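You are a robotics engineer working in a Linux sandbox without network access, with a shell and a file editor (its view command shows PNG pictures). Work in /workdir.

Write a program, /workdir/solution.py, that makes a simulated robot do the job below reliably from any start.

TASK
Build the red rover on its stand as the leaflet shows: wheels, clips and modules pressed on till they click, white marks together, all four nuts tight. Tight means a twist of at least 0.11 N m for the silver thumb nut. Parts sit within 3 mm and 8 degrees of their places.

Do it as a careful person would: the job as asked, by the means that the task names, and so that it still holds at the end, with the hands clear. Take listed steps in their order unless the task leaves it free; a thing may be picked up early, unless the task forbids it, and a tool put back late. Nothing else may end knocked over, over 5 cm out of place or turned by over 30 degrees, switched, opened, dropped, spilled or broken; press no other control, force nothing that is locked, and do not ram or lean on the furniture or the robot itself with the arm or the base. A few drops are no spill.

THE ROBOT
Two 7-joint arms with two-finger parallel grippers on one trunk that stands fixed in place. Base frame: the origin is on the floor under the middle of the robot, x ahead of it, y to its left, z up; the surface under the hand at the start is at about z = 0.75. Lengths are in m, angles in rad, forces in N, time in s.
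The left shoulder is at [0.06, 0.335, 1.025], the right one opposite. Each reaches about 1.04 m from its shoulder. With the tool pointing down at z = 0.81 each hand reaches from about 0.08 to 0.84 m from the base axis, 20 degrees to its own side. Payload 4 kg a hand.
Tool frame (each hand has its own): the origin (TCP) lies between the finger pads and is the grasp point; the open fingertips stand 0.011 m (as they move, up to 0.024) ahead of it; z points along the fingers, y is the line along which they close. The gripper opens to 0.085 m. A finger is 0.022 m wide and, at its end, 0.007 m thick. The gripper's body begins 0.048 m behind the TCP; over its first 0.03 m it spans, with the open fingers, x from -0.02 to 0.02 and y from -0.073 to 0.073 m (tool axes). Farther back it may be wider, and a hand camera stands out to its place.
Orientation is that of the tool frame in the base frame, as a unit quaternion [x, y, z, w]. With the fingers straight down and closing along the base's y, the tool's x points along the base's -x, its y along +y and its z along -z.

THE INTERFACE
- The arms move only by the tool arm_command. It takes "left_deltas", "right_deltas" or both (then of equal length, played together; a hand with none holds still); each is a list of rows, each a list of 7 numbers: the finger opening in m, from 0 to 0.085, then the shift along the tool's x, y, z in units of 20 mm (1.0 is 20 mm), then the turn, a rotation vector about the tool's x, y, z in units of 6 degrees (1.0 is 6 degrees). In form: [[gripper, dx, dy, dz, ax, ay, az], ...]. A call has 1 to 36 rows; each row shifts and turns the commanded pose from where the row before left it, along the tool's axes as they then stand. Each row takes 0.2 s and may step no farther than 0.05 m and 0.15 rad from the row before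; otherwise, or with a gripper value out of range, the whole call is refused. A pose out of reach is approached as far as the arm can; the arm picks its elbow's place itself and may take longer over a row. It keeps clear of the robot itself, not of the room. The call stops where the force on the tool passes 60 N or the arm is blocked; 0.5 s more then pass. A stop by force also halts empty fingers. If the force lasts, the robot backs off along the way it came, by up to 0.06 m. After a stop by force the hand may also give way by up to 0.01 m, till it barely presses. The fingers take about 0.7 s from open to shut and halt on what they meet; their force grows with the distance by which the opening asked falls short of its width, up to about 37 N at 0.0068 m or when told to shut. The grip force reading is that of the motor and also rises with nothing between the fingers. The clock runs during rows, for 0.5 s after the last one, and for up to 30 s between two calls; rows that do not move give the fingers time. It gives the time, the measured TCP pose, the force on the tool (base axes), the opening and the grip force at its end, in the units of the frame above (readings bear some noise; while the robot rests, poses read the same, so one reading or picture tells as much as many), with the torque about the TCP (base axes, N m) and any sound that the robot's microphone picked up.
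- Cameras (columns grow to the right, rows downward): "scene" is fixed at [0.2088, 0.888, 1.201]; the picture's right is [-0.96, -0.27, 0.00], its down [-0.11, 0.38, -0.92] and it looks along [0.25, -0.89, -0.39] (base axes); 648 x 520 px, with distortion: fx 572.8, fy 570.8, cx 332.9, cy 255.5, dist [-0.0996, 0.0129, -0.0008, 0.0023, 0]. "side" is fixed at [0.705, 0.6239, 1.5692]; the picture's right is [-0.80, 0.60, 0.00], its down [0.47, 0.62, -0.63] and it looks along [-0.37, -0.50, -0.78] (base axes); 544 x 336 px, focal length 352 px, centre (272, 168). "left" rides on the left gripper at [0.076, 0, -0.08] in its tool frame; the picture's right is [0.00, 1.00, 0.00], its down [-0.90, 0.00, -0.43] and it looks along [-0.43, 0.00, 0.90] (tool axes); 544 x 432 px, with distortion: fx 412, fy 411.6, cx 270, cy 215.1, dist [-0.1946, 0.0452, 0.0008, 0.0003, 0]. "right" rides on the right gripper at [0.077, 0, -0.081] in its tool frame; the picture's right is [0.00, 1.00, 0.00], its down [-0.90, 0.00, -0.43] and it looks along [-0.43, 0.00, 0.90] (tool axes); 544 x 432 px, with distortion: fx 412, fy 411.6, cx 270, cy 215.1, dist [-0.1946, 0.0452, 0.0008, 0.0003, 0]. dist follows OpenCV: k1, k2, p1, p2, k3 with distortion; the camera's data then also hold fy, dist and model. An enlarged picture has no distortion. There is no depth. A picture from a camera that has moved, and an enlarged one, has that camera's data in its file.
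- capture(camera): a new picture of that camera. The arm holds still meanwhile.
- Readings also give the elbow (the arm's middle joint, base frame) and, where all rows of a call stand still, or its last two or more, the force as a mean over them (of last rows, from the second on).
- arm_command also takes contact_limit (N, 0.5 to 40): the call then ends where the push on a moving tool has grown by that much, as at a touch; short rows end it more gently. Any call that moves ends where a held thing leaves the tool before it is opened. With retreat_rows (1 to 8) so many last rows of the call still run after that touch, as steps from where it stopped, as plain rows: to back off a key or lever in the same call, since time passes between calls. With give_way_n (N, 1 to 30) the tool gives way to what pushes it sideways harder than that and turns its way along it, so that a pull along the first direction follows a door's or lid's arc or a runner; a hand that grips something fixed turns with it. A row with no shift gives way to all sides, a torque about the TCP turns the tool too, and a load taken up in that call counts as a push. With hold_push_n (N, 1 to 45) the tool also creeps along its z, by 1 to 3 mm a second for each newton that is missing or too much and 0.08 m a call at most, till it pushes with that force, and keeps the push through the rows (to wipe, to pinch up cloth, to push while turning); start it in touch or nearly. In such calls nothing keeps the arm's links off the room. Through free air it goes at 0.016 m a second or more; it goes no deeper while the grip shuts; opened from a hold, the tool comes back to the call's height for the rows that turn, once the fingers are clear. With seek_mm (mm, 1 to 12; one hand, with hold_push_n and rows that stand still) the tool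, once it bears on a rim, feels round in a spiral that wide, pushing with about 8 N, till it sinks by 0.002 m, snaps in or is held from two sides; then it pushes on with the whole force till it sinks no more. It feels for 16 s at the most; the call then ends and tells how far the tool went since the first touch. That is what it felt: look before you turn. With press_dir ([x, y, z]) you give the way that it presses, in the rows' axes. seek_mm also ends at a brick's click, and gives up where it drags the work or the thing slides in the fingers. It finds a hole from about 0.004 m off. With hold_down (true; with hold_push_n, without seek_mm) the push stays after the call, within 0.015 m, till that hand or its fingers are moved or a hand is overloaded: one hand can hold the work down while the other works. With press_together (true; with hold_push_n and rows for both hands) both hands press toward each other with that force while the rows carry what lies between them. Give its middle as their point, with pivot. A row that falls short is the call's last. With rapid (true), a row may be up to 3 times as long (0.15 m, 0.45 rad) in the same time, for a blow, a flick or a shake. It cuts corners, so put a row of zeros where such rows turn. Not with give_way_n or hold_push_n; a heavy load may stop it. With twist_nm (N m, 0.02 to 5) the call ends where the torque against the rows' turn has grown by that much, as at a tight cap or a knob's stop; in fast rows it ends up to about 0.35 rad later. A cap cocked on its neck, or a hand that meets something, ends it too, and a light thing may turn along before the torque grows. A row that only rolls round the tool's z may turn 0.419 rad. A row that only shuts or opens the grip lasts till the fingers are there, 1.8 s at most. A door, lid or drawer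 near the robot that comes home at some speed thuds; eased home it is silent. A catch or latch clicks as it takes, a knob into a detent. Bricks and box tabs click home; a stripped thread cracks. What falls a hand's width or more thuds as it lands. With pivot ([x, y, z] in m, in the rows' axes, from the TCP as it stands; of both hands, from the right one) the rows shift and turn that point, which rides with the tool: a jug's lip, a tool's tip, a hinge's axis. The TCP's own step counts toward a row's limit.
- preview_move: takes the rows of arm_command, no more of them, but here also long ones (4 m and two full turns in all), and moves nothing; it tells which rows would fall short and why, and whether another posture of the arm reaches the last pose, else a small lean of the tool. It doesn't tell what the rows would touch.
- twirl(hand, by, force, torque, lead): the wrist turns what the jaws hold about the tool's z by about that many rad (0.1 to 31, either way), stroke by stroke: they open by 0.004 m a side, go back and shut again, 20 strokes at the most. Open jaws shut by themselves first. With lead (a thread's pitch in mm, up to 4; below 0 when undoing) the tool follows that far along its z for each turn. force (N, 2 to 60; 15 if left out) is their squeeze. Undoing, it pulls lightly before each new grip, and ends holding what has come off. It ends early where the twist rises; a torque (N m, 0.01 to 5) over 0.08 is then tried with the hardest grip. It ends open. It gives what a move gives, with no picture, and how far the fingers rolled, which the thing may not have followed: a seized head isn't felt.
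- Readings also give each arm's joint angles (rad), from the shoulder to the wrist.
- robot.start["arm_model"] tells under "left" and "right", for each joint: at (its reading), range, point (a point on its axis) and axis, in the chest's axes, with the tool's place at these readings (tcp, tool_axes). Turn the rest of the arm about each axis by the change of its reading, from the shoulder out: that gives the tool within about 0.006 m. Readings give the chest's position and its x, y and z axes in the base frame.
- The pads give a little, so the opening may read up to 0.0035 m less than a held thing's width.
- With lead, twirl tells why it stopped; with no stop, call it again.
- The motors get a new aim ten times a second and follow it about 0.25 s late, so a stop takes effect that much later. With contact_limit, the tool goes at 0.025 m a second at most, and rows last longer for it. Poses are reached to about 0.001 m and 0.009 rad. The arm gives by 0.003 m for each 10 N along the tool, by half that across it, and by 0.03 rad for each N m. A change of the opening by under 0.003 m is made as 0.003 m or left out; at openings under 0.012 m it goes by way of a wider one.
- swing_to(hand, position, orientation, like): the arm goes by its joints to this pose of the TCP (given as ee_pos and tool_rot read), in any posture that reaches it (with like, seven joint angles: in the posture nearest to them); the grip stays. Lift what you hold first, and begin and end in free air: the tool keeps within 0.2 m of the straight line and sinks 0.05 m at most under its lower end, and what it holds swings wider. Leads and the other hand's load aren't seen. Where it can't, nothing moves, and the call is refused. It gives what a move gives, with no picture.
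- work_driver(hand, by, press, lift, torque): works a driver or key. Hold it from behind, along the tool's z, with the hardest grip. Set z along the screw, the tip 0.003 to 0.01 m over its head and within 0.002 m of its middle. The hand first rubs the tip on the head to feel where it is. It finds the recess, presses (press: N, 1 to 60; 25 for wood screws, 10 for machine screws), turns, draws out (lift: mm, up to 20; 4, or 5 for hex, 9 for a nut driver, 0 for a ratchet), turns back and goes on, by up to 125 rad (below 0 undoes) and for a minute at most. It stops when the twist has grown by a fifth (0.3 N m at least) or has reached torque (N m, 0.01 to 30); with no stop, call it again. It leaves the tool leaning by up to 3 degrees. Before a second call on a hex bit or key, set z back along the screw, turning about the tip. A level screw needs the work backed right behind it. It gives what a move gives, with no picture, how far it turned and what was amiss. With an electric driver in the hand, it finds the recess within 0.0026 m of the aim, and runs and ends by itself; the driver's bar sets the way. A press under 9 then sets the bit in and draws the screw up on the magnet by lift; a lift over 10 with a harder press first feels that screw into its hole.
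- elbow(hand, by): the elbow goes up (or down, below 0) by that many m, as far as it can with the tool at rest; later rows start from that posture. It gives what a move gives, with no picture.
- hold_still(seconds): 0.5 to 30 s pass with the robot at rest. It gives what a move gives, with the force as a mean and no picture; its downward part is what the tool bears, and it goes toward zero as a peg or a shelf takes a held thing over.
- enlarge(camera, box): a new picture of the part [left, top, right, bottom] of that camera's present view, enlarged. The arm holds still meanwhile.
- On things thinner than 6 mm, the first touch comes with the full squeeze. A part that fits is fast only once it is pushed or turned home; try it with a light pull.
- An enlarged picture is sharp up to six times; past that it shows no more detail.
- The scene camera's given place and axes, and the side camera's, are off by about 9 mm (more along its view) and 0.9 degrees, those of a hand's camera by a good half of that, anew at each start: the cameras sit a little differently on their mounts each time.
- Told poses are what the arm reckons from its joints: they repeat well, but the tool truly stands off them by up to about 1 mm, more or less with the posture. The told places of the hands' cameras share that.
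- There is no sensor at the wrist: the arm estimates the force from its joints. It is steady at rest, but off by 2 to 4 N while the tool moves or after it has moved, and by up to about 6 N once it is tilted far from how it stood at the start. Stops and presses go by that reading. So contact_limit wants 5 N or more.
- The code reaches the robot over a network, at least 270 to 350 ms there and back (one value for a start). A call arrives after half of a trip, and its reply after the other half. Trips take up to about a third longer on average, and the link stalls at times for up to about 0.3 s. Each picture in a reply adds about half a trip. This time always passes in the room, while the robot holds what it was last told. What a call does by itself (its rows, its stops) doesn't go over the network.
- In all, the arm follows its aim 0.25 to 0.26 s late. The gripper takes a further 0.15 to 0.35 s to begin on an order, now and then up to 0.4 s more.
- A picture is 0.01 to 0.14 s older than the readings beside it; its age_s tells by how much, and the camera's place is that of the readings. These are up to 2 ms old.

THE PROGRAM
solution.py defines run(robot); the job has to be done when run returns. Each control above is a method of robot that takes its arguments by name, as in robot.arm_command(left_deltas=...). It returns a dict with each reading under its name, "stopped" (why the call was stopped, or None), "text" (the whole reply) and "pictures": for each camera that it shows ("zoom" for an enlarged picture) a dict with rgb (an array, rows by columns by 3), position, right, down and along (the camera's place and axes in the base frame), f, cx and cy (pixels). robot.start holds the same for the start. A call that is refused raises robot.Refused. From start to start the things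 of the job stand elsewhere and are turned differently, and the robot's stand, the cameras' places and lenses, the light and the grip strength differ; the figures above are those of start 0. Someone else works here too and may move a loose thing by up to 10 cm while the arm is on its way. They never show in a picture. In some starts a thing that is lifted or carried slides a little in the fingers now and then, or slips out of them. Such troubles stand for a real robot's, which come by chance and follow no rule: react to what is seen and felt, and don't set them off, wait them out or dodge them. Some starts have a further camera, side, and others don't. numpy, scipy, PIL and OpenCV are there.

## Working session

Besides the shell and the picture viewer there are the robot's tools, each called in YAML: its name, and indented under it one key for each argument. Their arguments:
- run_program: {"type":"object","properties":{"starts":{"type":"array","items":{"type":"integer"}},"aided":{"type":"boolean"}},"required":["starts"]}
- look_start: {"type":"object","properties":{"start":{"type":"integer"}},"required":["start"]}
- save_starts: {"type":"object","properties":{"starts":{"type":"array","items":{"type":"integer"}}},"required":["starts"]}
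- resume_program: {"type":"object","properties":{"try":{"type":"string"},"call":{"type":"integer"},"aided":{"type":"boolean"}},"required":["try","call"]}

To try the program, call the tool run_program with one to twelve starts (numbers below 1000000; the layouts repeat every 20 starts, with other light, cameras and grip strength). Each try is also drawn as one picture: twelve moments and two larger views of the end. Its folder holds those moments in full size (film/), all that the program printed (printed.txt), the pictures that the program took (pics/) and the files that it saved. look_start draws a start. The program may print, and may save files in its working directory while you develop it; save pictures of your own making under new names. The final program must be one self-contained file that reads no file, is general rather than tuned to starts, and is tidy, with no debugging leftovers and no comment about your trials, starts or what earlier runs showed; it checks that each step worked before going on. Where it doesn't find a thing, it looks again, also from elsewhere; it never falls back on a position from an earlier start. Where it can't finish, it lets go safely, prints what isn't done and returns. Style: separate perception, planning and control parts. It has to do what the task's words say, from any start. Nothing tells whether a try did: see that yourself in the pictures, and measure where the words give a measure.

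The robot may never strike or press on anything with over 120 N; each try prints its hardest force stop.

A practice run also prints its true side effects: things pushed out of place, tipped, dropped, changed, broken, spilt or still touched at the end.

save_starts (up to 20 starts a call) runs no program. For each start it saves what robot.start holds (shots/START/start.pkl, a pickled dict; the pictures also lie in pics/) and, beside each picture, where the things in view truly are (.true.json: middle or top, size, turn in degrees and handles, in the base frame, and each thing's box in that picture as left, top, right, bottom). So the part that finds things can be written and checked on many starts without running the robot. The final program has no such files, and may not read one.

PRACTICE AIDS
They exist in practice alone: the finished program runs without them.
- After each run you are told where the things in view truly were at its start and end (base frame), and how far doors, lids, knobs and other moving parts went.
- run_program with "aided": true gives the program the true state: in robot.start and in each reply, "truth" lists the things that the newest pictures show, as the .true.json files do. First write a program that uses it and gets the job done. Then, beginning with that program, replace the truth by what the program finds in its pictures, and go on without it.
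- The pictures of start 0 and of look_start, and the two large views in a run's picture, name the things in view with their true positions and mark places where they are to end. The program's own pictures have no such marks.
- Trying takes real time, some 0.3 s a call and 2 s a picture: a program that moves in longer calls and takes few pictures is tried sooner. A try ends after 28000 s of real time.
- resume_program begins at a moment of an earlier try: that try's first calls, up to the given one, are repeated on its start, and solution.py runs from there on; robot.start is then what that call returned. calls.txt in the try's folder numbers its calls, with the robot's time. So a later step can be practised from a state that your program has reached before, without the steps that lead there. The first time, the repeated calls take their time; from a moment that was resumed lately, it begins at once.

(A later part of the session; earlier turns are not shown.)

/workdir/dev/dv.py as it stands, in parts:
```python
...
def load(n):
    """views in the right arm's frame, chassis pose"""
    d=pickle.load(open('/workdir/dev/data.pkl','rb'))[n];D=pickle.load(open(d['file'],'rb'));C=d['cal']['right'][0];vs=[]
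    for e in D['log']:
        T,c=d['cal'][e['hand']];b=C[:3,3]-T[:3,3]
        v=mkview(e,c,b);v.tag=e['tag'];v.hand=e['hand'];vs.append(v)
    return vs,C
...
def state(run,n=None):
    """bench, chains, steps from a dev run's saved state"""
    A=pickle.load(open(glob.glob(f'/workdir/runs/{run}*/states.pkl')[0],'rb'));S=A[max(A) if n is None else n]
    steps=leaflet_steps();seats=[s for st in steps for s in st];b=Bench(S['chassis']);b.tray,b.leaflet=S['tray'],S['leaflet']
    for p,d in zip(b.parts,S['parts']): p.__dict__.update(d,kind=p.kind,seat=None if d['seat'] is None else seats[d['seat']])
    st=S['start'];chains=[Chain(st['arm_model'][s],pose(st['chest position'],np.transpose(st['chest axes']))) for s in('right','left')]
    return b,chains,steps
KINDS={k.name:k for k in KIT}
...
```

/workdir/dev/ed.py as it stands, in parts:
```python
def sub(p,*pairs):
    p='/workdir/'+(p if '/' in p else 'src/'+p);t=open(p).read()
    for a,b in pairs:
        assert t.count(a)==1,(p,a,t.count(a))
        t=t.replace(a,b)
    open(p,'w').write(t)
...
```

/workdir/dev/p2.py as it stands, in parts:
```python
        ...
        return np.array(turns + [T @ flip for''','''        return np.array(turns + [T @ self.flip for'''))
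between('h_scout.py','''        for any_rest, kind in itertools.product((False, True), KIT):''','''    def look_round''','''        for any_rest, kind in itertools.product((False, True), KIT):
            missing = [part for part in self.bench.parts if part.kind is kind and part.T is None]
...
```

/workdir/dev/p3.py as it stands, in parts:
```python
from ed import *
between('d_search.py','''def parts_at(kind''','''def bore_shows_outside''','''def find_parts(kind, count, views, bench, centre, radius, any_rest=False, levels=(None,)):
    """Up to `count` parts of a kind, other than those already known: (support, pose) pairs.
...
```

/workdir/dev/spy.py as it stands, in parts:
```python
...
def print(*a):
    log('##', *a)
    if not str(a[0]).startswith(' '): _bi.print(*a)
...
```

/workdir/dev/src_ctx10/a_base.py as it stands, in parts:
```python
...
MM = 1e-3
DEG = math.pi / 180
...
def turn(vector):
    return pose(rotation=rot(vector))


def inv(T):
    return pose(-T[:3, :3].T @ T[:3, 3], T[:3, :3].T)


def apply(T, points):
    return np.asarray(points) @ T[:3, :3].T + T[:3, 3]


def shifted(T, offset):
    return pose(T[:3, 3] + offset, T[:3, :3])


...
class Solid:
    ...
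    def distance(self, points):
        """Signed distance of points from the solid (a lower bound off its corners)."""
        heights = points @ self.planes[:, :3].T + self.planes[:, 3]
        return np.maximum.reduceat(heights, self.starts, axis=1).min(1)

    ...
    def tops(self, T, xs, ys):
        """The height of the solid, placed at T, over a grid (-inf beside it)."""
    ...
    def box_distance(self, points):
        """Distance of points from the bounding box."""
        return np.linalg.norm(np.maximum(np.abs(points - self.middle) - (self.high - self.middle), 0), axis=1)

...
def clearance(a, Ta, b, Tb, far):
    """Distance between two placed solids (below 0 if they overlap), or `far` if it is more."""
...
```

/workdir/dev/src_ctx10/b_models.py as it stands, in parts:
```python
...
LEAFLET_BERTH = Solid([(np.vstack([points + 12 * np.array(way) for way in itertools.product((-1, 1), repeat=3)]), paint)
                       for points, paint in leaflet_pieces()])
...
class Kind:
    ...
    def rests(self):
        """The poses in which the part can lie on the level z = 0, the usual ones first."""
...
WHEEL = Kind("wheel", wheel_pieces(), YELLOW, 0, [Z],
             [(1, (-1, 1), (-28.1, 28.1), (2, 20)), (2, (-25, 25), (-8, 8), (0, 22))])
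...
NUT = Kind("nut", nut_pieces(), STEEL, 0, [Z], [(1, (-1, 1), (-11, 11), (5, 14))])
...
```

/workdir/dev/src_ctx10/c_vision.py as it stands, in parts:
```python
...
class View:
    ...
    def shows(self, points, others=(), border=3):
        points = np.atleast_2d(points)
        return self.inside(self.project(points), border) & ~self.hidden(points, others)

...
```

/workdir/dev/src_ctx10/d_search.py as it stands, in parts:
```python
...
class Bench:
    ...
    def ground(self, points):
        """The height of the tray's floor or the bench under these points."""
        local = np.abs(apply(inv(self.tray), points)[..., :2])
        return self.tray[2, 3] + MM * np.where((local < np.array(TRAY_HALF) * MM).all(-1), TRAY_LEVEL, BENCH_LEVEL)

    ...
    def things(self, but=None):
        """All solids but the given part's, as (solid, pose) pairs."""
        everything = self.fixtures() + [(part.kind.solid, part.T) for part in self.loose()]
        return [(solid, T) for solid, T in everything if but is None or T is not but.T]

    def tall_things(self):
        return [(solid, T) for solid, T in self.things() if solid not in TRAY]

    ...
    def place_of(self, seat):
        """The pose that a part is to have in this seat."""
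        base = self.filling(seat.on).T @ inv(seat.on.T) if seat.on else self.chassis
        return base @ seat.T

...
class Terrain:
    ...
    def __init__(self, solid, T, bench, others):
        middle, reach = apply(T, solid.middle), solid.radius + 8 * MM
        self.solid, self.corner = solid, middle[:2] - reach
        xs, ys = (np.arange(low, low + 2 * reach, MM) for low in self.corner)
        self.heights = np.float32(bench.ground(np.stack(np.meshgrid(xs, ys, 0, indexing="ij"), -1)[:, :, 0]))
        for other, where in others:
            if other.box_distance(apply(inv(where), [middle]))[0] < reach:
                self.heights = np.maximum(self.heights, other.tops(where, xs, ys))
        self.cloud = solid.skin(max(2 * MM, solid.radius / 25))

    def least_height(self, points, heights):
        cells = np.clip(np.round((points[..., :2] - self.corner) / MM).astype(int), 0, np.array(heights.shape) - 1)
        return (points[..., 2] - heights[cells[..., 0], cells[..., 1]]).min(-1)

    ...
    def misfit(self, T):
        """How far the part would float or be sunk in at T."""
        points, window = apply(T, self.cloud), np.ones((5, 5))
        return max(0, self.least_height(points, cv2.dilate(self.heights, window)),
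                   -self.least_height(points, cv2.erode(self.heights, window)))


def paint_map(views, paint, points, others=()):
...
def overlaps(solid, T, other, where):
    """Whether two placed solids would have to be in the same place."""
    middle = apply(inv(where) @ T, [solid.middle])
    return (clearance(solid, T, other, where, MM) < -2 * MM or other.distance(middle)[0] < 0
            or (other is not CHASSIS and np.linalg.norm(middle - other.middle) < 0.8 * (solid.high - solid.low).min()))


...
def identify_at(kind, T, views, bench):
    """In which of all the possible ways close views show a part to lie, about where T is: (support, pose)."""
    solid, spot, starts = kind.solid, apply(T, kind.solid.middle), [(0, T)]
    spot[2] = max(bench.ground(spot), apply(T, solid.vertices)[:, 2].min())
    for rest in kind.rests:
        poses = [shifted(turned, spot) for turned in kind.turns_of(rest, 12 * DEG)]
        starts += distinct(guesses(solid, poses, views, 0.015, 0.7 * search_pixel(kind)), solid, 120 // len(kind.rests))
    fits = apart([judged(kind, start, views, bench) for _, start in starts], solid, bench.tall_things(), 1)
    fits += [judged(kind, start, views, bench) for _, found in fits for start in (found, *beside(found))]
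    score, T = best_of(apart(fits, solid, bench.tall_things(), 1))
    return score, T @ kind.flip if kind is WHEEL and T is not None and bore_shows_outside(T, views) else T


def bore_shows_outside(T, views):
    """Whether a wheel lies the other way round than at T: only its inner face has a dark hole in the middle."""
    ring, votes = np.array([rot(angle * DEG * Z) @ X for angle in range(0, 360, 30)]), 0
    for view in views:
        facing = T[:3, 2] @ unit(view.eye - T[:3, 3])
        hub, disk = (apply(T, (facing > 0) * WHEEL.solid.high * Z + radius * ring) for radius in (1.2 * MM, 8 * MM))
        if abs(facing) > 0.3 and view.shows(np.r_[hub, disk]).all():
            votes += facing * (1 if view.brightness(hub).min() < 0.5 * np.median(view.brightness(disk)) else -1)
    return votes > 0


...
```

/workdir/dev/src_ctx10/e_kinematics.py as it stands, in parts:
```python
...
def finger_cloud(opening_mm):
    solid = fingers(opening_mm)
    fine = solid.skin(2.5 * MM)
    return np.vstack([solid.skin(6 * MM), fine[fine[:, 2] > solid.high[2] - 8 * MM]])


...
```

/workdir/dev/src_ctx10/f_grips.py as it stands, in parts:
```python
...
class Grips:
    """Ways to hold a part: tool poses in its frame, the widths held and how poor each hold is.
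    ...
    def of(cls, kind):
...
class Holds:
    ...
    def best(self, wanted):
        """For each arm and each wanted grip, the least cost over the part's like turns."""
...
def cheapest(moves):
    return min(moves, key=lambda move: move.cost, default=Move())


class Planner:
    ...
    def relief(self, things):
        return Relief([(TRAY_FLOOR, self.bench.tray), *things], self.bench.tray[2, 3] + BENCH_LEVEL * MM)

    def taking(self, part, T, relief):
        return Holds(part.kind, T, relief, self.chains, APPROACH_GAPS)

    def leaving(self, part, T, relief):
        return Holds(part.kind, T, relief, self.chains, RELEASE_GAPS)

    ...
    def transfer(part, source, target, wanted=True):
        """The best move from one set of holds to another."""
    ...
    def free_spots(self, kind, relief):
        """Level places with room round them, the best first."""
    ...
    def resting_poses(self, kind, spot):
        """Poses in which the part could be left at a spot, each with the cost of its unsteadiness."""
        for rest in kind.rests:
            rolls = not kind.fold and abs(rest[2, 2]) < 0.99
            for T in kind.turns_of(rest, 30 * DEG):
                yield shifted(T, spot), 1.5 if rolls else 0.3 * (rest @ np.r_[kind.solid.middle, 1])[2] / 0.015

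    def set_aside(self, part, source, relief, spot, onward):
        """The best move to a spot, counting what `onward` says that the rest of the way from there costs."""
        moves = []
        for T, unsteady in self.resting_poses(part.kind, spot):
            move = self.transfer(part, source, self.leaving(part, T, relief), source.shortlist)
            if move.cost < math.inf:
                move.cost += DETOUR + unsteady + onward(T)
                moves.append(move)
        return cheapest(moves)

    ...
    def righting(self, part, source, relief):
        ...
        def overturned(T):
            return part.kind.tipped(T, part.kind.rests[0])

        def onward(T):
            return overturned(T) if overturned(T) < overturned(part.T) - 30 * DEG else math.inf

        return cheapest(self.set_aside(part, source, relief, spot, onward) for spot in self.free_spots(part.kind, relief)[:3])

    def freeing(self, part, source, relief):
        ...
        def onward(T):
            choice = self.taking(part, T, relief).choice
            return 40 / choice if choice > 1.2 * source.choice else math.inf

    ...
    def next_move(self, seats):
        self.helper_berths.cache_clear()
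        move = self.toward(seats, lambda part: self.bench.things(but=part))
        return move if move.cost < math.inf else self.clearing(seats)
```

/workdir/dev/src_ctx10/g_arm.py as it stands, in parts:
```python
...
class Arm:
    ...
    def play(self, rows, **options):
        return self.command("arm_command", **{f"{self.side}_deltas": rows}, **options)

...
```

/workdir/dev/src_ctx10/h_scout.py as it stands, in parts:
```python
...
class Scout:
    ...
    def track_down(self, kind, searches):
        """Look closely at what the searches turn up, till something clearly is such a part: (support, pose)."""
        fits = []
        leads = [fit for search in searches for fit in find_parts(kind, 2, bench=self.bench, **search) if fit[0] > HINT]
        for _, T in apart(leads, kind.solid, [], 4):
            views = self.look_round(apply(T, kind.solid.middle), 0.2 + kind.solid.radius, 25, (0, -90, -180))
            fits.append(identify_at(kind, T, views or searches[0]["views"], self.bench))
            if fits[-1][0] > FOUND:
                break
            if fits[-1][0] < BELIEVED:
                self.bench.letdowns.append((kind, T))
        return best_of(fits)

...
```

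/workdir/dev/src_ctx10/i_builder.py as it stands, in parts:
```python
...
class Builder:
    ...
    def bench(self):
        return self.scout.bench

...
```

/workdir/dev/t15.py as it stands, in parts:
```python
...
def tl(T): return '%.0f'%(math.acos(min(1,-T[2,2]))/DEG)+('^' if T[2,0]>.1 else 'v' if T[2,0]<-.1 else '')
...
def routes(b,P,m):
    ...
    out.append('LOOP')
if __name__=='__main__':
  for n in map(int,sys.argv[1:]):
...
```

View /workdir/view/a.png

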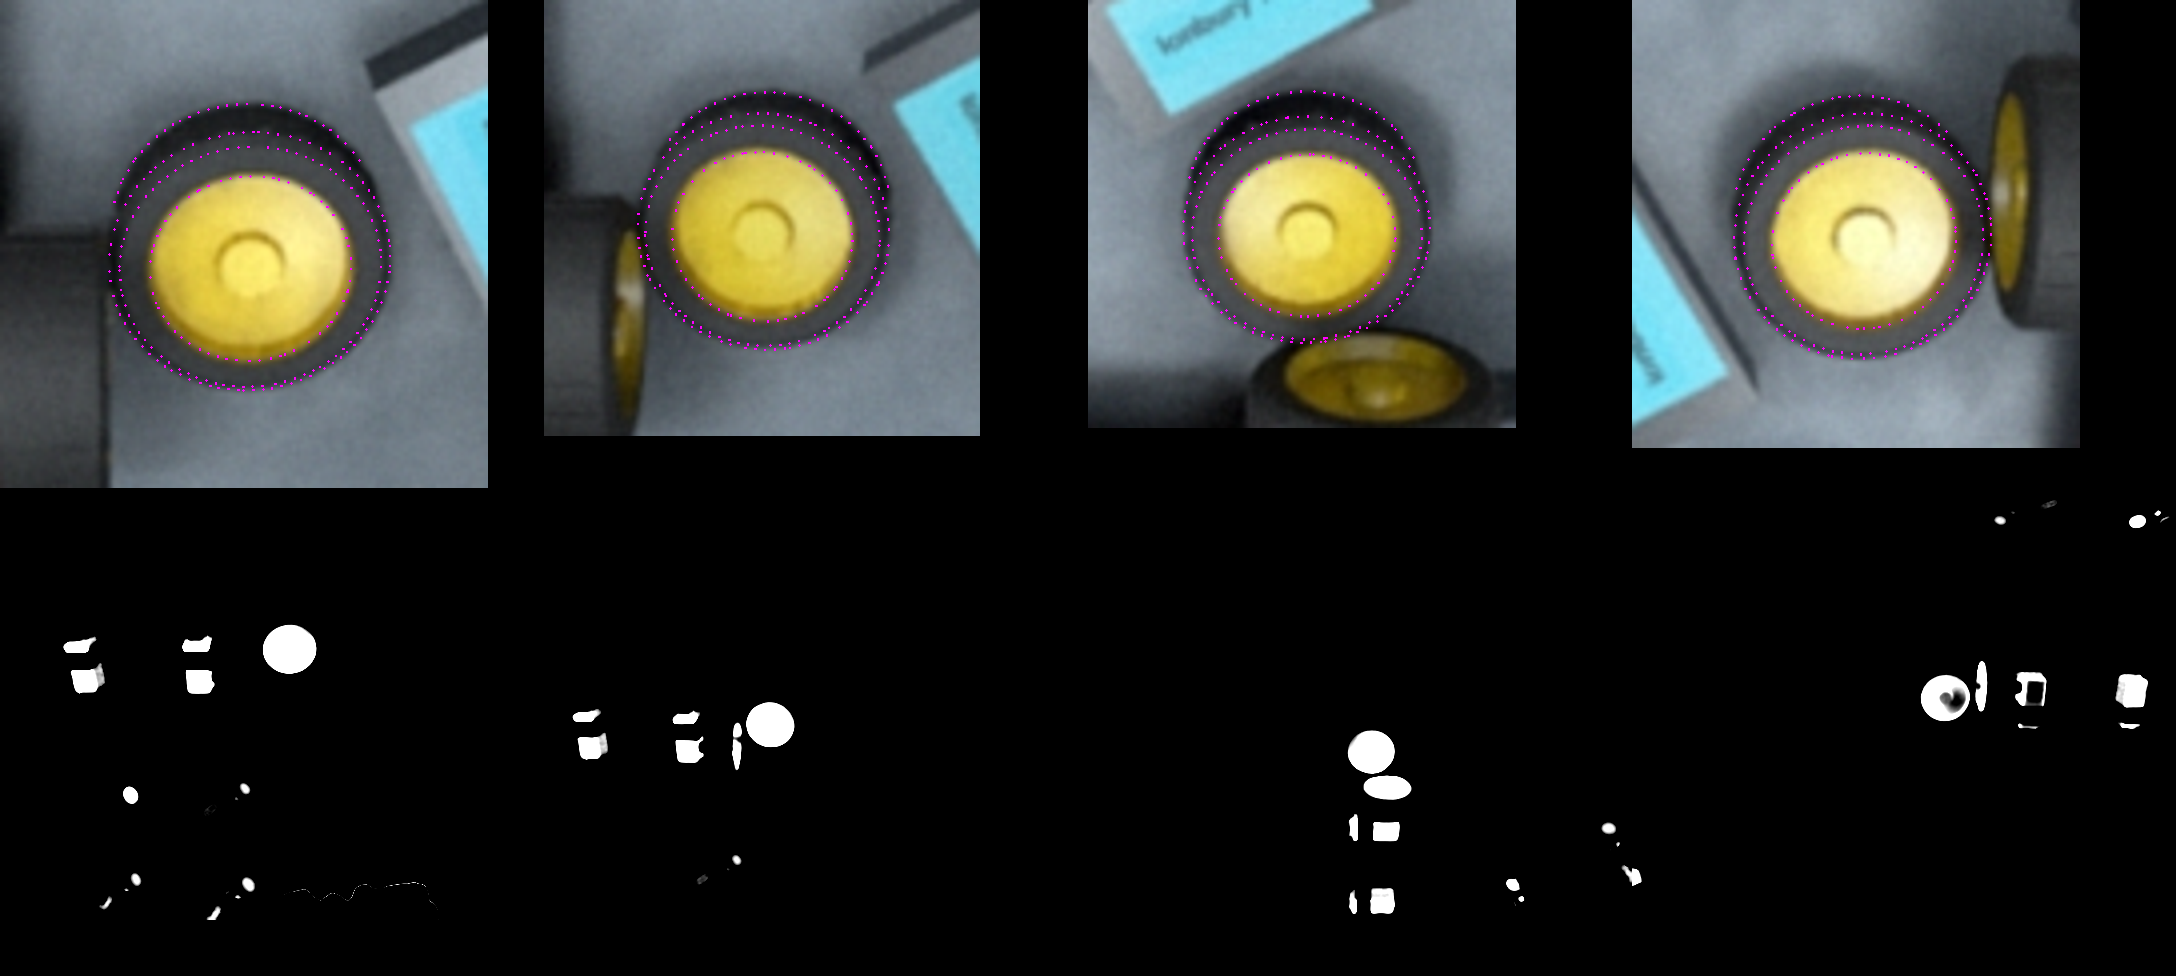

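```bash
cd /workdir/dev; export OMP_NUM_THREADS=1; cat ed.py; cat spy.py
```

```text
def sub(p,*pairs):
    p='/workdir/'+(p if '/' in p else 'src/'+p);t=open(p).read()
    for a,b in pairs:
        assert t.count(a)==1,(p,a,t.count(a))
        t=t.replace(a,b)
    open(p,'w').write(t)
def between(p,a,b,new):
    p='/workdir/'+(p if '/' in p else 'src/'+p);t=open(p).read();assert t.count(a)==1,(a,t.count(a));i=t.index(a);j=t.index(b,i+1) if b else len(t)
    open(p,'w').write(t[:i]+new+t[j:])
# ---- development harness (never part of the final program) ----
import pickle as _pk, time as _tm, traceback as _tb, base64 as _b64, builtins as _bi
np.set_printoptions(precision=1, suppress=True, linewidth=200)
_LOG = open('log.txt', 'w', buffering=1)
_FITS = open('fits.pkl', 'wb')
def log(*a): _bi.print(*a, file=_LOG)
def print(*a):
    log('##', *a)
    if not str(a[0]).startswith(' '): _bi.print(*a)
def _tl(T): return '%.0f' % (math.acos(min(1, -T[2, 2])) / DEG) + ('^' if T[2, 0] > .1 else 'v' if T[2, 0] < -.1 else '')
def _short(s):
    return re.sub(r'; the commanded pose.*| \((left|right) hand\)', '', s).replace('the force on the tool changed by as much as was asked', 'TOUCH')
class Spy:
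    def __init__(self, robot, n0=0):
        self._r, self.n, self.start, self.Refused, self.pics = robot, n0, robot.start, robot.Refused, 0
    def __getattr__(self, name):
        f = getattr(self._r, name)
        def call(**k):
            side = k.get('hand') or k.get('camera') or ('left' if 'left_deltas' in k else 'right')
            self.n += 1
            try: r = f(**k)
            except self.Refused as x:
                log(self.n, name, side, 'REFUSED', str(x)[:200]); raise
            opts = {a: (np.round(np.array(b, float), 2).tolist()) for a, b in k.items() if a not in ('hand', 'camera', 'position', 'orientation', 'like') and 'deltas' not in a}
            s = ''
            if name == 'arm_command':
                rows = np.array(k[side + '_deltas']); s = 'x%d op%.0f d%s ' % (len(rows), rows[0, 0] / MM, rows[:, 1:4].sum(0) * 20)
            if side + '_ee_pos' in r:
                s += 't%.0f p%s F%s w%.1f g%.0f' % (r['clock'], np.array(r[side + '_ee_pos']) / MM, np.array(r[side + '_wrist_force']), r[side + '_grip_width'] / MM, r[side + '_grip_force'])
            extra = [l for l in r['text'].split('\n') if l.strip() and not l.startswith(('clock', 'left_', 'right_', 'chest', 'left joints', 'right joints')) and l != r['stopped']] if name != 'capture' else []
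            if name == 'capture': self.pics += 1; s += 'pic%d' % self.pics
            if name != 'hold_still' or extra: log(self.n, name[:5], side[0].upper(), s, opts or '', _short(r['stopped'] or ''), ' / '.join(extra)[:400])
            return r
        return call
def _keep(tag, view, items):
    v = view.with_pixels(view.rgb)
    v.__class__ = _Plain; d = dict(v.__dict__)
    d['blockers'] = [(next(o for o in range(90) if fingers(o) is s), T) for s, T in view.blockers]
    if tag == 'pic': view.no = SPY.n; d['rgb'] = cv2.imencode('.png', d['rgb'])[1]
    else: d['rgb'] = None
    _pk.dump((tag, view.no, d, items), _FITS); _FITS.flush()
class _Plain: pass
def _wrap():
    g = globals()
    def sight_(kind, T, view, *a, f=sight):
        r = f(kind, T, view, *a); log('   sight', kind.name, '%.2f' % r[0], twist_between(T, r[1]) * 1e3); _keep('sight', view, [(kind.name, T), (kind.name, r[1])]); return r
    def held_(kind, T, view, tool, width, f=sight_held):
        r = f(kind, T, view, tool, width); log('   held', kind.name, '%.2f' % r[0], 'tool axes', (twist_between(T, r[1]).reshape(2, 3) @ tool[:3, :3]).ravel() * 1e3); _keep('held', view, [(kind.name, T), (kind.name, r[1])]); return r
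    def seat_(seat, goal, view, *a, f=seen_seat):
        r = f(seat, goal, view, *a); log('   seat', twist_between(goal, r) * 1e3); return r
    def in_seat(seat, views, bench, others, raised=0.0, f=seen_in_seat):
        r = f(seat, views, bench, others, raised)
        if not raised: log('   inspect', seat.kind.name, '%.2f' % r[0], twist_between(bench.place_of(seat), r[1]) * 1e3); _keep('inspect', views[-1], [(seat.kind.name, r[1])])
        return r
    def tray(views, bench, f=tray_motion):
        r = f(views, bench)
        if not np.allclose(r, np.eye(4)): log('   TRAY', twist_between(bench.chassis, r @ bench.chassis) * 1e3)
        return r
    def parts(kind, count, views, bench, centre, radius, any_rest=False, levels=(None,), f=find_parts):
        t = _tm.time(); r = f(kind, count, views, bench, centre, radius, any_rest, levels)
        log('   find', kind.name, 'any' * any_rest, 'near' * (radius < 1), 'ROVER' * (len(levels) > 1), *['| %.2f %s up%s' % (s, apply(T, kind.solid.middle) / MM, T[2, :3]) for s, T in r], '%.0fs' % (_tm.time() - t)); return r
    def ident(kind, T, views, bench, f=identify_at):
        t = _tm.time(); s, F = r = f(kind, T, views, bench)
        log('   close', kind.name, len(views), '%.2f' % s, *([] if F is None else [apply(F, kind.solid.middle) / MM, 'up', F[2, :3]]), '%.0fs' % (_tm.time() - t))
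        if F is not None: _keep('close', views[-1], [(kind.name, F)])
        return r
    g.update(identify_at=ident)
    g.update(seen_in_seat=in_seat, tray_motion=tray, find_parts=parts)
    g.update(sight=sight_, sight_held=held_, seen_seat=seat_)
    def next_move(self, seats, f=Planner.next_move):
        _save(); t = _tm.time(); m = f(self, seats)
        if m.cost < math.inf: log(f"=== {m.part.kind.name} {'seat %s' % (m.seat.T[:3, 3] / MM) if m.seat else 'STAGE'} {'RL'[m.hand]} cost {m.cost:.1f} w{m.width/MM:.0f} open{np.array(m.openings)/MM} {_tl(m.start@m.grip)}>{_tl(m.goal@m.grip)} from {m.start[:3,3]/MM} to {m.goal[:3,3]/MM} ({_tm.time()-t:.0f}s)")
        return m
    Planner.next_move = next_move
    def move(self, *goals, f=Arm.move, **k):
        r = f(self, *goals, **k); e = twist_between(goals[-1], self.T) * 1e3
        if k or np.abs(e[:3]).max() > 1.5: log('      err', e)
        return r
    Arm.move = move
    for name in ('lay', 'press', 'set_on_thread'):
        def home(self, f=getattr(Fitting, name)):
            r = f(self); log('   FIT', self.seat.kind.name, r, 'missing %.1f' % (self.missing / MM), 'off', (self.arm.T[:3, 3] - self.tool[:3, 3]) / MM); return r
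        setattr(Fitting, name, home)
    def holding_poses(self, chain, hand, f=Planner.holding_poses):
        Ts = f(self, chain, hand)
        for T in Ts[:1] if len(hand) > 1 else (): log('   holder z', T[:3, 2] * 10, 'x', T[:3, 0] * 10, 'gap %.0f' % (1e3 * min(s.distance(apply(inv(W) @ T, BODY_CLOUD)).min() for s, W in hand)))
        return Ts
    Planner.holding_poses = holding_poses
    def report(self, setback, f=Builder.report):
        f(self, setback); self.fails = getattr(self, 'fails', 0) + 1
        if self.fails >= FAILS: raise SystemExit
    Builder.report = report
    def capture(self, f=Arm.capture):
        v = f(self); _keep('pic', v, []); return v
    Arm.capture = capture
_STATES = {}
def _save():
    B = BUILDER; seats = [s for st in B.steps for s in st]; b = B.bench
    _STATES[SPY.n] = dict(chassis=b.chassis, tray=b.tray, leaflet=b.leaflet, centre=B.scout.centre,
        parts=[dict(p.__dict__, kind=p.kind.name, seat=seats.index(p.seat) if p.seat else None) for p in b.parts],
        arms=[dict(correction=a.correction, bias=a.bias, opening=a.opening, parked=a.parked) for a in B.scout.arms], start={k: v for k, v in START.items() if k in ('arm_model', 'chest position', 'chest axes')})
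    _pk.dump(_STATES, open('states.pkl', 'wb'))
def _restore(B, S):
    seats = [s for st in B.steps for s in st]; b = B.scout.bench = Bench(S['chassis']); b.tray, b.leaflet, B.scout.centre = S['tray'], S['leaflet'], S['centre']
    for p, d in zip(b.parts, S['parts']): p.__dict__.update(d, kind=p.kind, seat=None if d['seat'] is None else seats[d['seat']])
    for a, d in zip(B.scout.arms, S['arms']): a.__dict__.update(d); a.note(SPY.start)
    B.scout.planner = Planner(b, [a.chain for a in B.scout.arms])
FAILS = 2
RESUME = None
_run = run
def run(robot):
    global SPY, START, Builder, red_spot
    S = RESUME and _pk.loads(_b64.b64decode(RESUME[1]))
    SPY = Spy(robot, RESUME[0] if S else 0); _wrap()
    if S:
        SPY.start = {'pictures': {}, **S['start'], **robot._r.hold_still(seconds=.5)} if False else {'pictures': {}, **SPY.hold_still(seconds=.5), **S['start']}
        red_spot = lambda views: S['centre']
    START = SPY.start
    class B(Builder):
        def __init__(self, robot):
            global BUILDER
            super().__init__(robot); BUILDER = self
            if S: _restore(self, S)
    Builder = B
    t = _tm.time()
    try: _run(SPY)
    except BaseException:
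        log(_tb.format_exc()); _bi.print('CRASH', _tb.format_exc()[-400:])
    finally:
        import resource; log('real %.0f s, cpu %.0f s, rss %.0f' % (_tm.time() - t, _tm.process_time(), resource.getrusage(0).ru_maxrss / 1e3))
```

```bash
cd /workdir/dev; export OMP_NUM_THREADS=1; cat > p4.py <<'E'
from ed import *
sub('d_search.py',
('''        self.heights = np.float32(bench.ground(np.stack(np.meshgrid(xs, ys, 0, indexing="ij"), -1)[:, :, 0]))
        for other, where in others:
            if other.box_distance(apply(inv(where), [middle]))[0] < reach:
                self.heights = np.maximum(self.heights, other.tops(where, xs, ys))
''','''        self.near = [(other, where) for other, where in others if other.box_distance(apply(inv(where), [middle]))[0] < reach]
        self.floor = np.float32(bench.ground(np.stack(np.meshgrid(xs, ys, 0, indexing="ij"), -1)[:, :, 0]))
        self.heights = np.max([self.floor, *(other.tops(where, xs, ys) for other, where in self.near)], 0)
'''),
('''        return max(0, self.least_height(points, cv2.dilate(self.heights, window)),
                   -self.least_height(points, cv2.erode(self.heights, window)))
''','''        return max(0, self.least_height(points, cv2.dilate(self.heights, window)),
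                   -self.least_height(points, cv2.erode(self.floor, window)),
                   *(-clearance(self.solid, T, *other, 0) for other in self.near))
'''),
('''    middle = apply(inv(where) @ T, [solid.middle])
    return (clearance(solid, T, other, where, MM) < -2 * MM or other.distance(middle)[0] < 0
''','''    middle, play = apply(inv(where) @ T, [solid.middle]), 5 * MM if other is WHEEL.solid else 2 * MM
    return (clearance(solid, T, other, where, MM) < -play or other.distance(middle)[0] < 0
'''),
('''    return score, T @ kind.flip if kind is WHEEL and T is not None and bore_shows_outside(T, views) else T
''','''    reversed_wheel = kind is WHEEL and T is not None and bore_shows_outside(T, views, bench.tall_things())
    return score, T @ kind.flip if reversed_wheel else T
'''),
('def bore_shows_outside(T, views):','def bore_shows_outside(T, views, others):'),
('view.shows(np.r_[hub, disk]).all()','view.shows(np.r_[hub, disk], others).all()'),
('''    """Whether two placed solids would have to be in the same place."""''',
 '''    """Whether two placed solids would have to be in the same place; a wheel's hollow faces leave some play."""'''))
sub('h_scout.py',('0.2 + kind.solid.radius, 25, (0, -90, -180))','0.2 + kind.solid.radius, 25, (0, -90, -180, -270))'))
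sub('f_grips.py',
('''    def set_aside(self, part, source, relief, spot, onward):
        """The best move to a spot, counting what `onward` says that the rest of the way from there costs."""
        moves = []
        for T, unsteady in self.resting_poses(part.kind, spot):
            move = self.transfer(part, source, self.leaving(part, T, relief), source.shortlist)
''','''    def set_aside(self, part, source, relief, spot, onward, suits=None):
        """The best move to a spot, counting what `onward` says that the rest of the way from there costs.

        If `suits` picks out a few of the resting poses, every grip is tried for them.
        """
        moves = []
        for T, unsteady in self.resting_poses(part.kind, spot):
            if suits and not suits(T):
                continue
            move = self.transfer(part, source, self.leaving(part, T, relief), True if suits else source.shortlist)
'''),
('''        def onward(T):
            return overturned(T) if overturned(T) < overturned(part.T) - 30 * DEG else math.inf

        return cheapest(self.set_aside(part, source, relief, spot, onward) for spot in self.free_spots(part.kind, relief)[:3])
''','''        def better(T):
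            return overturned(T) < overturned(part.T) - 30 * DEG

        return cheapest(self.set_aside(part, source, relief, spot, overturned, better)
                        for spot in self.free_spots(part.kind, relief)[:3])
'''))
E
python3 p4.py; python3 build.py; python3 t51.py | tail -7; cat > t52.py <<'E'
"""t52.py run n kinds...: every rest of a kind at a free spot -> chain of moves"""
from t15 import *
run=sys.argv[1];rng=np.random.default_rng(int(sys.argv[2]))
def setup(kind):
    b,chains,steps=state(run,min(pickle.load(open(glob.glob(f'/workdir/runs/{run}*/states.pkl')[0],'rb'))))
    for st in steps:
        todo=[s for s in st if s.kind is kind]
        for s in st:
            if todo and s is todo[-1]: continue
            p=next(p for p in b.parts if p.kind is s.kind and not p.seat);p.T,p.seat=b.place_of(s),s
        if todo: return b,Planner(b,chains),todo[-1:],next(p for p in b.parts if p.kind is kind and not p.seat)
def chain(b,P,seats):
    out=[]
    for k in range(7):
        m=P.next_move(seats)
        if m.cost==math.inf: return out+['FAIL']
        out.append(f"{'' if m.part.kind is seats[0].kind else m.part.kind.name}{'' if m.seat else 'drag' if not m.width else '*'}{'RL'[m.hand]}{m.cost:.1f} w{m.width/MM:.0f} {tl(m.start@m.grip)}>{tl(m.goal@m.grip)}"+('' if m.seat else str(np.round(m.goal[2,:3],1))))
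        if m.width: out+=routes(b,P,m)
        if m.seat: return out
        m.part.T=m.goal
    return out+['LOOP']
if __name__=='__main__':
  for name in sys.argv[3:]:
    kind=KINDS[name.replace('_',' ')]
    for i in range(len(kind.rests)):
        b,P,seats,part=setup(kind);part.T=None;t=time.time()
        spots=P.free_spots(kind,P.relief(b.things()));spot=spots[rng.integers(3)]
        part.T=shifted(turn(rng.uniform(0,6.3)*Z)@kind.rests[i],spot)
        print(name,np.round(kind.rests[i][2,:3],1),np.round(spot/MM),' | '.join(chain(b,P,seats)),'%.0fs'%(time.time()-t),flush=True)
E
(timeout 560 python3 t52.py 026_start113 1 clip nut spacer wheel beacon line_sensor > /tmp/o1 2>&1 &  timeout 560 python3 t52.py 026_start113 1 battery controller sonar motor deck > /tmp/o2 2>&1; wait); cat /tmp/o1 /tmp/o2
```

```text
2608 lines
0.6469457404654978 [ 0.552 -0.067  0.754]
[(0.7643554042657931, 0.9850746268656716), (0.7130482228604573, 0.9801980198019802), (0.695941323943229, 0.9950980392156863), (0.5749250797491373, 0.9853658536585366)]
[(np.float64(-0.002862291859611725), np.False_)]
[(np.float64(0.6506899039102058), array([[ 1.   , -0.002, -0.008,  0.552],
       [ 0.003,  1.   ,  0.012, -0.067],
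       [ 0.007, -0.012,  1.   ,  0.754],
       [ 0.   ,  0.   ,  0.   ,  1.   ]]))]
clip [1. 0. 0.] [475.  90. 755.] *R7.2 w26 45^>45v[0. 0. 1.] | L0.9 w26 0>0 4s
clip [0. 0. 1.] [475.  90. 755.] R0.8 w26 0>0 0s
clip [ 0.  0. -1.] [ 495. -240.  755.] *R5.4 w26 45v>45^[1. 0. 0.] | *L6.9 w26 30v>60^[0. 0. 1.] | L0.9 w26 0>0 8s
clip [-0. -1.  0.] [ 495. -240.  755.] R5.0 w12 45v>45^ 0s
nut [0. 0. 1.] [415. 120. 755.] L1.0 w22 0>0 1s
nut [ 0.  0. -1.] [634. 201. 750.] FAIL 3s
nut [ 0.7 -0.3  0.7] [415. 120. 755.] L2.8 w22 45v>0 1s
nut [-0.4  0.9  0. ] [415. 120. 755.] *R8.7 w22 30v>15^[0.7 0.  0.7] | R2.8 w22 45v>0 11s
spacer [0. 0. 1.] [634. 201. 750.] L0.9 w13 0>0 7s
spacer [-0.8  0.6  0. ] [415. 120. 755.] L5.1 w13 45v>45^ 1s
wheel [0. 0. 1.] [ 355. -250.  755.] R1.9 w56 45v>45^ 1s
wheel [ 0.  0. -1.] [365.  90. 755.] *L7.7 w56 45v>45^[-1. -0. -0.] | R1.8 w56 45^>45^ 9s
wheel [-1.   0.3 -0. ] [634. 201. 750.] *L6.0 w22 15^>15^[ 0.5 -0.9 -0. ] | R1.5 w56 45v>45v 7s
beacon [0. 0. 1.] [415. 120. 755.] L0.5 w20 0>0 1s
beacon [1. 0. 0.] [415. 120. 755.] L3.6 w20 30v>60^ 0s
beacon [-0.5  0.2 -0.8] [415. 120. 755.] *R8.8 w20 41^>15v[1. 0. 0.] | R3.4 w20 60^>30v 21s
beacon [ 0.  0. -1.] [634. 201. 750.] *L11.6 w20 60^>30v[-1. -0.  0.] | R3.6 w20 45v>45^ 17s
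line_sensor [0. 0. 1.] [634. 201. 750.] L2.6 w16 15v>15v 1s
line_sensor [1.  0.  0.2] [634. 201. 750.] *L7.7 w48 9v>9v[1.  0.  0.2] | L4.5 w48 51v>30^ 5s
line_sensor [-1.   0.   0.2] [415. 120. 755.] *R7.8 w48 21v>60^[0. 0. 1.] | R2.6 w48 0>0 10s
line_sensor [-0.5  0.  -0.8] [ 355. -250.  755.] *L7.1 w48 12v>54^[-1.   0.   0.2] | *L6.1 w48 9v>9v[-1.   0.   0.2] | *R7.9 w48 21v>60^[0. 0. 1.] | R2.6 w48 0>0 25s
line_sensor [ 0.  0. -1.] [ 355. -250.  755.] *R13.6 w16 60^>39v[0.  1.  0.2] | R4.9 w16 51^>30v 11s
line_sensor [0.  1.  0.2] [ 355. -250.  755.] R6.4 w16 51v>30^ 0s
line_sensor [-0.  -1.   0.2] [634. 201. 750.] L4.7 w16 36^>45v 1s
battery [0. 0. 1.] [ 355. -250.  755.] R1.0 w34 15v>15v 2s
battery [ 0.  0. -1.] [ 355. -250.  755.] *R7.7 w68 45v>45^[ 0. -1.  0.] | R2.9 w68 60^>30v 10s
battery [0. 1. 0.] [634. 201. 750.] *L7.0 w68 15v>15v[ 0. -1.  0.] | L3.4 w68 60^>30v 3s
battery [-1.  0.  0.] [634. 201. 750.] L4.0 w34 45v>45^ 1s
controller [0. 0. 1.] [ 415. -270.  755.] R2.7 w44 0>0 1s
controller [-0.2  0.  -1. ] [634. 201. 750.] *L9.6 w55 10v>10v[-0.2  0.  -1. ] | *R9.0 w55 35^>56v[-1.   0.   0.2] | *R4.8 w55 34^>45v[0. 0. 1.] | R2.6 w44 0>0 16s
controller [1.  0.  0.2] [ 415. -270.  755.] *R4.8 w55 34^>45v[0. 0. 1.] | R2.7 w55 0>0 6s
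controller [-1.   0.   0.2] [ 415. -270.  755.] *L9.2 w55 49v>30^[0. 0. 1.] | L2.4 w55 0>0 7s
controller [-0.  -1.   0.2] [634. 201. 750.] *L7.7 w44 16v>16v[ 0.  -1.   0.2] | L3.9 w44 61^>15v 7s
controller [0.  1.  0.2] [ 415. -270.  755.] *R7.3 w44 1>1[0.  1.  0.2] | R4.0 w44 61^>15v 4s
sonar [1. 0. 0.] [415. 120. 755.] *L5.1 w44 45^>45v[0. 0. 1.] | L0.1 w17 0>0 6s
sonar [0. 0. 1.] [ 365. -250.  755.] L0.6 w17 0>0 1s
sonar [-1.  0.  0.] [634. 201. 750.] *L4.7 w45 45^>45v[0. 0. 1.] | L0.1 w17 0>0 6s
sonar [-0.8  0.   0.5] [415. 120. 755.] *L3.7 w45 27^>30v[0. 0. 1.] | L0.1 w17 0>0 5s
sonar [-0.3  0.  -1. ] [415. 120. 755.] *L8.9 w17 47^>46v[-0.1 -1.  -0. ] | L2.6 w17 46v>45^ 17s
sonar [-0.1  1.  -0. ] [415. 120. 755.] *L4.9 w17 17^>11v[0.  0.9 0.4] | R1.7 w17 34v>30^ 4s
sonar [-0.1 -1.  -0. ] [634. 201. 750.] *L5.7 w29 7v>7v[-0.1 -1.  -0. ] | L2.3 w17 46^>45v 4s
sonar [0.  0.9 0.4] [634. 201. 750.] *L3.6 w17 34v>30^[0. 0. 1.] | L0.1 w17 0>0 3s
sonar [-0.  -0.9  0.4] [634. 201. 750.] L1.3 w17 49v>15^ 1s
motor [0. 0. 1.] [634. 201. 750.] *L8.0 w65 0>0[0. 0. 1.] | R4.6 w65 30^>60v 10s
motor [0. 1. 0.] [ 495. -240.  755.] *R8.8 w19 30^>60v[1. 0. 0.] | L3.0 w19 45v>45^ 10s
motor [-0. -1.  0.] [ 495. -240.  755.] R0.6 w19 0>0 0s
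motor [-0.4  0.  -0.9] [ 495. -240.  755.] *L6.9 w65 36v>60^[ 0. -1.  0.] | L0.7 w19 0>0 3s
motor [1. 0. 0.] [ 635. -389.  750.] R3.4 w19 60^>30v 0s
motor [ 0.9  0.  -0.4] [ 495. -240.  755.] *R6.7 w22 8^>30^[1. 0. 0.] | L2.5 w19 60^>30v 2s
motor [-1.  0.  0.] [634. 201. 750.] *R5.4 w22 45^>45v[0. 0. 1.] | *R7.5 w22 0>0[0. 0. 1.] | R4.2 w65 30^>60v 11s
Traceback (most recent call last):
  File "/workdir/dev/t52.py", line 27, in <module>
    spots=P.free_spots(kind,P.relief(b.things()));spot=spots[rng.integers(3)]
                                                       ~~~~~^^^^^^^^^^^^^^^^^
IndexError: list index out of range
```

```bash
cd /workdir/dev; export OMP_NUM_THREADS=1; grep -h "DROP" ../runs/02[46]*/log.txt | awk '{print $3,$4}' | sort | uniq -c; cat > t53.py <<'E'
import sys;sys.argv=['',"026_start113",'1']
from t52 import *
kind=NUT
for spot in ([.415,.12,.755],[.634,.201,.75],[.35,-.25,.755]):
    b,P,seats,part=setup(kind);part.T=shifted(kind.rests[1],np.r_[spot[:2],b.ground(np.array(spot))])
    relief=P.relief([*b.things(but=part),(LEAFLET_BERTH,b.leaflet)]);src=P.taking(part,part.T,relief)
    tot=src.best(src.possible.any(0)).min(0)
    print(spot,src.choice,sorted({(tl(src.tools[0,g])) for g in np.flatnonzero(np.isfinite(tot))}))
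    print(chain(b,P,seats))
G=Grips.of(NUT)
for g in range(len(G.poses)):
    if G.families[g]%2==0 and G.poses[g][2,2]>-.1 and G.poses[g][0,2]>=-.01:
        T=kind.rests[1]@G.poses[g];print(tl(T),np.round(G.costs[g],2),[round(apply(T,finger_cloud(o))[:,2].min()/MM,1) for o in (22,28,34)])
E
python3 t53.py
```

```text
      2 battery lift
      2 battery mid
     15 clip end
      5 clip lift
      4 clip mid
      1 controller end
      2 deck end
      1 line sensor
      6 motor end
      6 motor lift
      2 motor mid
      2 nut end
      1 nut lift
      2 nut mid
      9 spacer end
      5 spacer lift
      2 spacer mid
      6 wheel end
      5 wheel mid
[0.415, 0.12, 0.755] 6 ['0', '15^', '15v']
['FAIL']
[0.634, 0.201, 0.75] 6 ['0', '15^', '15v']
['FAIL']
[0.35, -0.25, 0.755] 6 ['0', '15^', '15v']
['FAIL']
90v 0.84 [np.float64(-15.0), np.float64(-15.0), np.float64(-15.0)]
75v 0.84 [np.float64(-6.6), np.float64(-6.5), np.float64(-6.4)]
75v 0.02 [np.float64(-7.2), np.float64(-7.1), np.float64(-7.0)]
60v 0.95 [np.float64(-5.4), np.float64(-5.3), np.float64(-5.0)]
60v 0.02 [np.float64(-6.7), np.float64(-6.5), np.float64(-6.3)]
60v 0.0 [np.float64(-7.9), np.float64(-7.8), np.float64(-7.5)]
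45v 1.09 [np.float64(-3.3), np.float64(-3.1), np.float64(-2.7)]
45v 0.04 [np.float64(-5.1), np.float64(-4.9), np.float64(-4.5)]
45v 0.0 [np.float64(-6.9), np.float64(-6.6), np.float64(-6.3)]
45v 0.0 [np.float64(-8.6), np.float64(-8.4), np.float64(-8.0)]
30v 1.15 [np.float64(-0.6), np.float64(-0.3), np.float64(0.1)]
30v 0.08 [np.float64(-2.8), np.float64(-2.5), np.float64(-2.0)]
30v 0.0 [np.float64(-5.0), np.float64(-4.7), np.float64(-4.2)]
30v 0.0 [np.float64(-7.1), np.float64(-6.8), np.float64(-6.4)]
15v 1.17 [np.float64(2.3), np.float64(2.6), np.float64(3.1)]
15v 0.11 [np.float64(-0.2), np.float64(0.2), np.float64(0.7)]
15v 0.0 [np.float64(-2.6), np.float64(-2.2), np.float64(-1.7)]
15v 0.0 [np.float64(-5.0), np.float64(-4.6), np.float64(-4.1)]
0 1.14 [np.float64(5.0), np.float64(5.4), np.float64(5.9)]
0 0.1 [np.float64(2.5), np.float64(2.9), np.float64(3.4)]
0 0.0 [np.float64(0.0), np.float64(0.4), np.float64(0.9)]
0 0.0 [np.float64(-2.5), np.float64(-2.1), np.float64(-1.6)]
```

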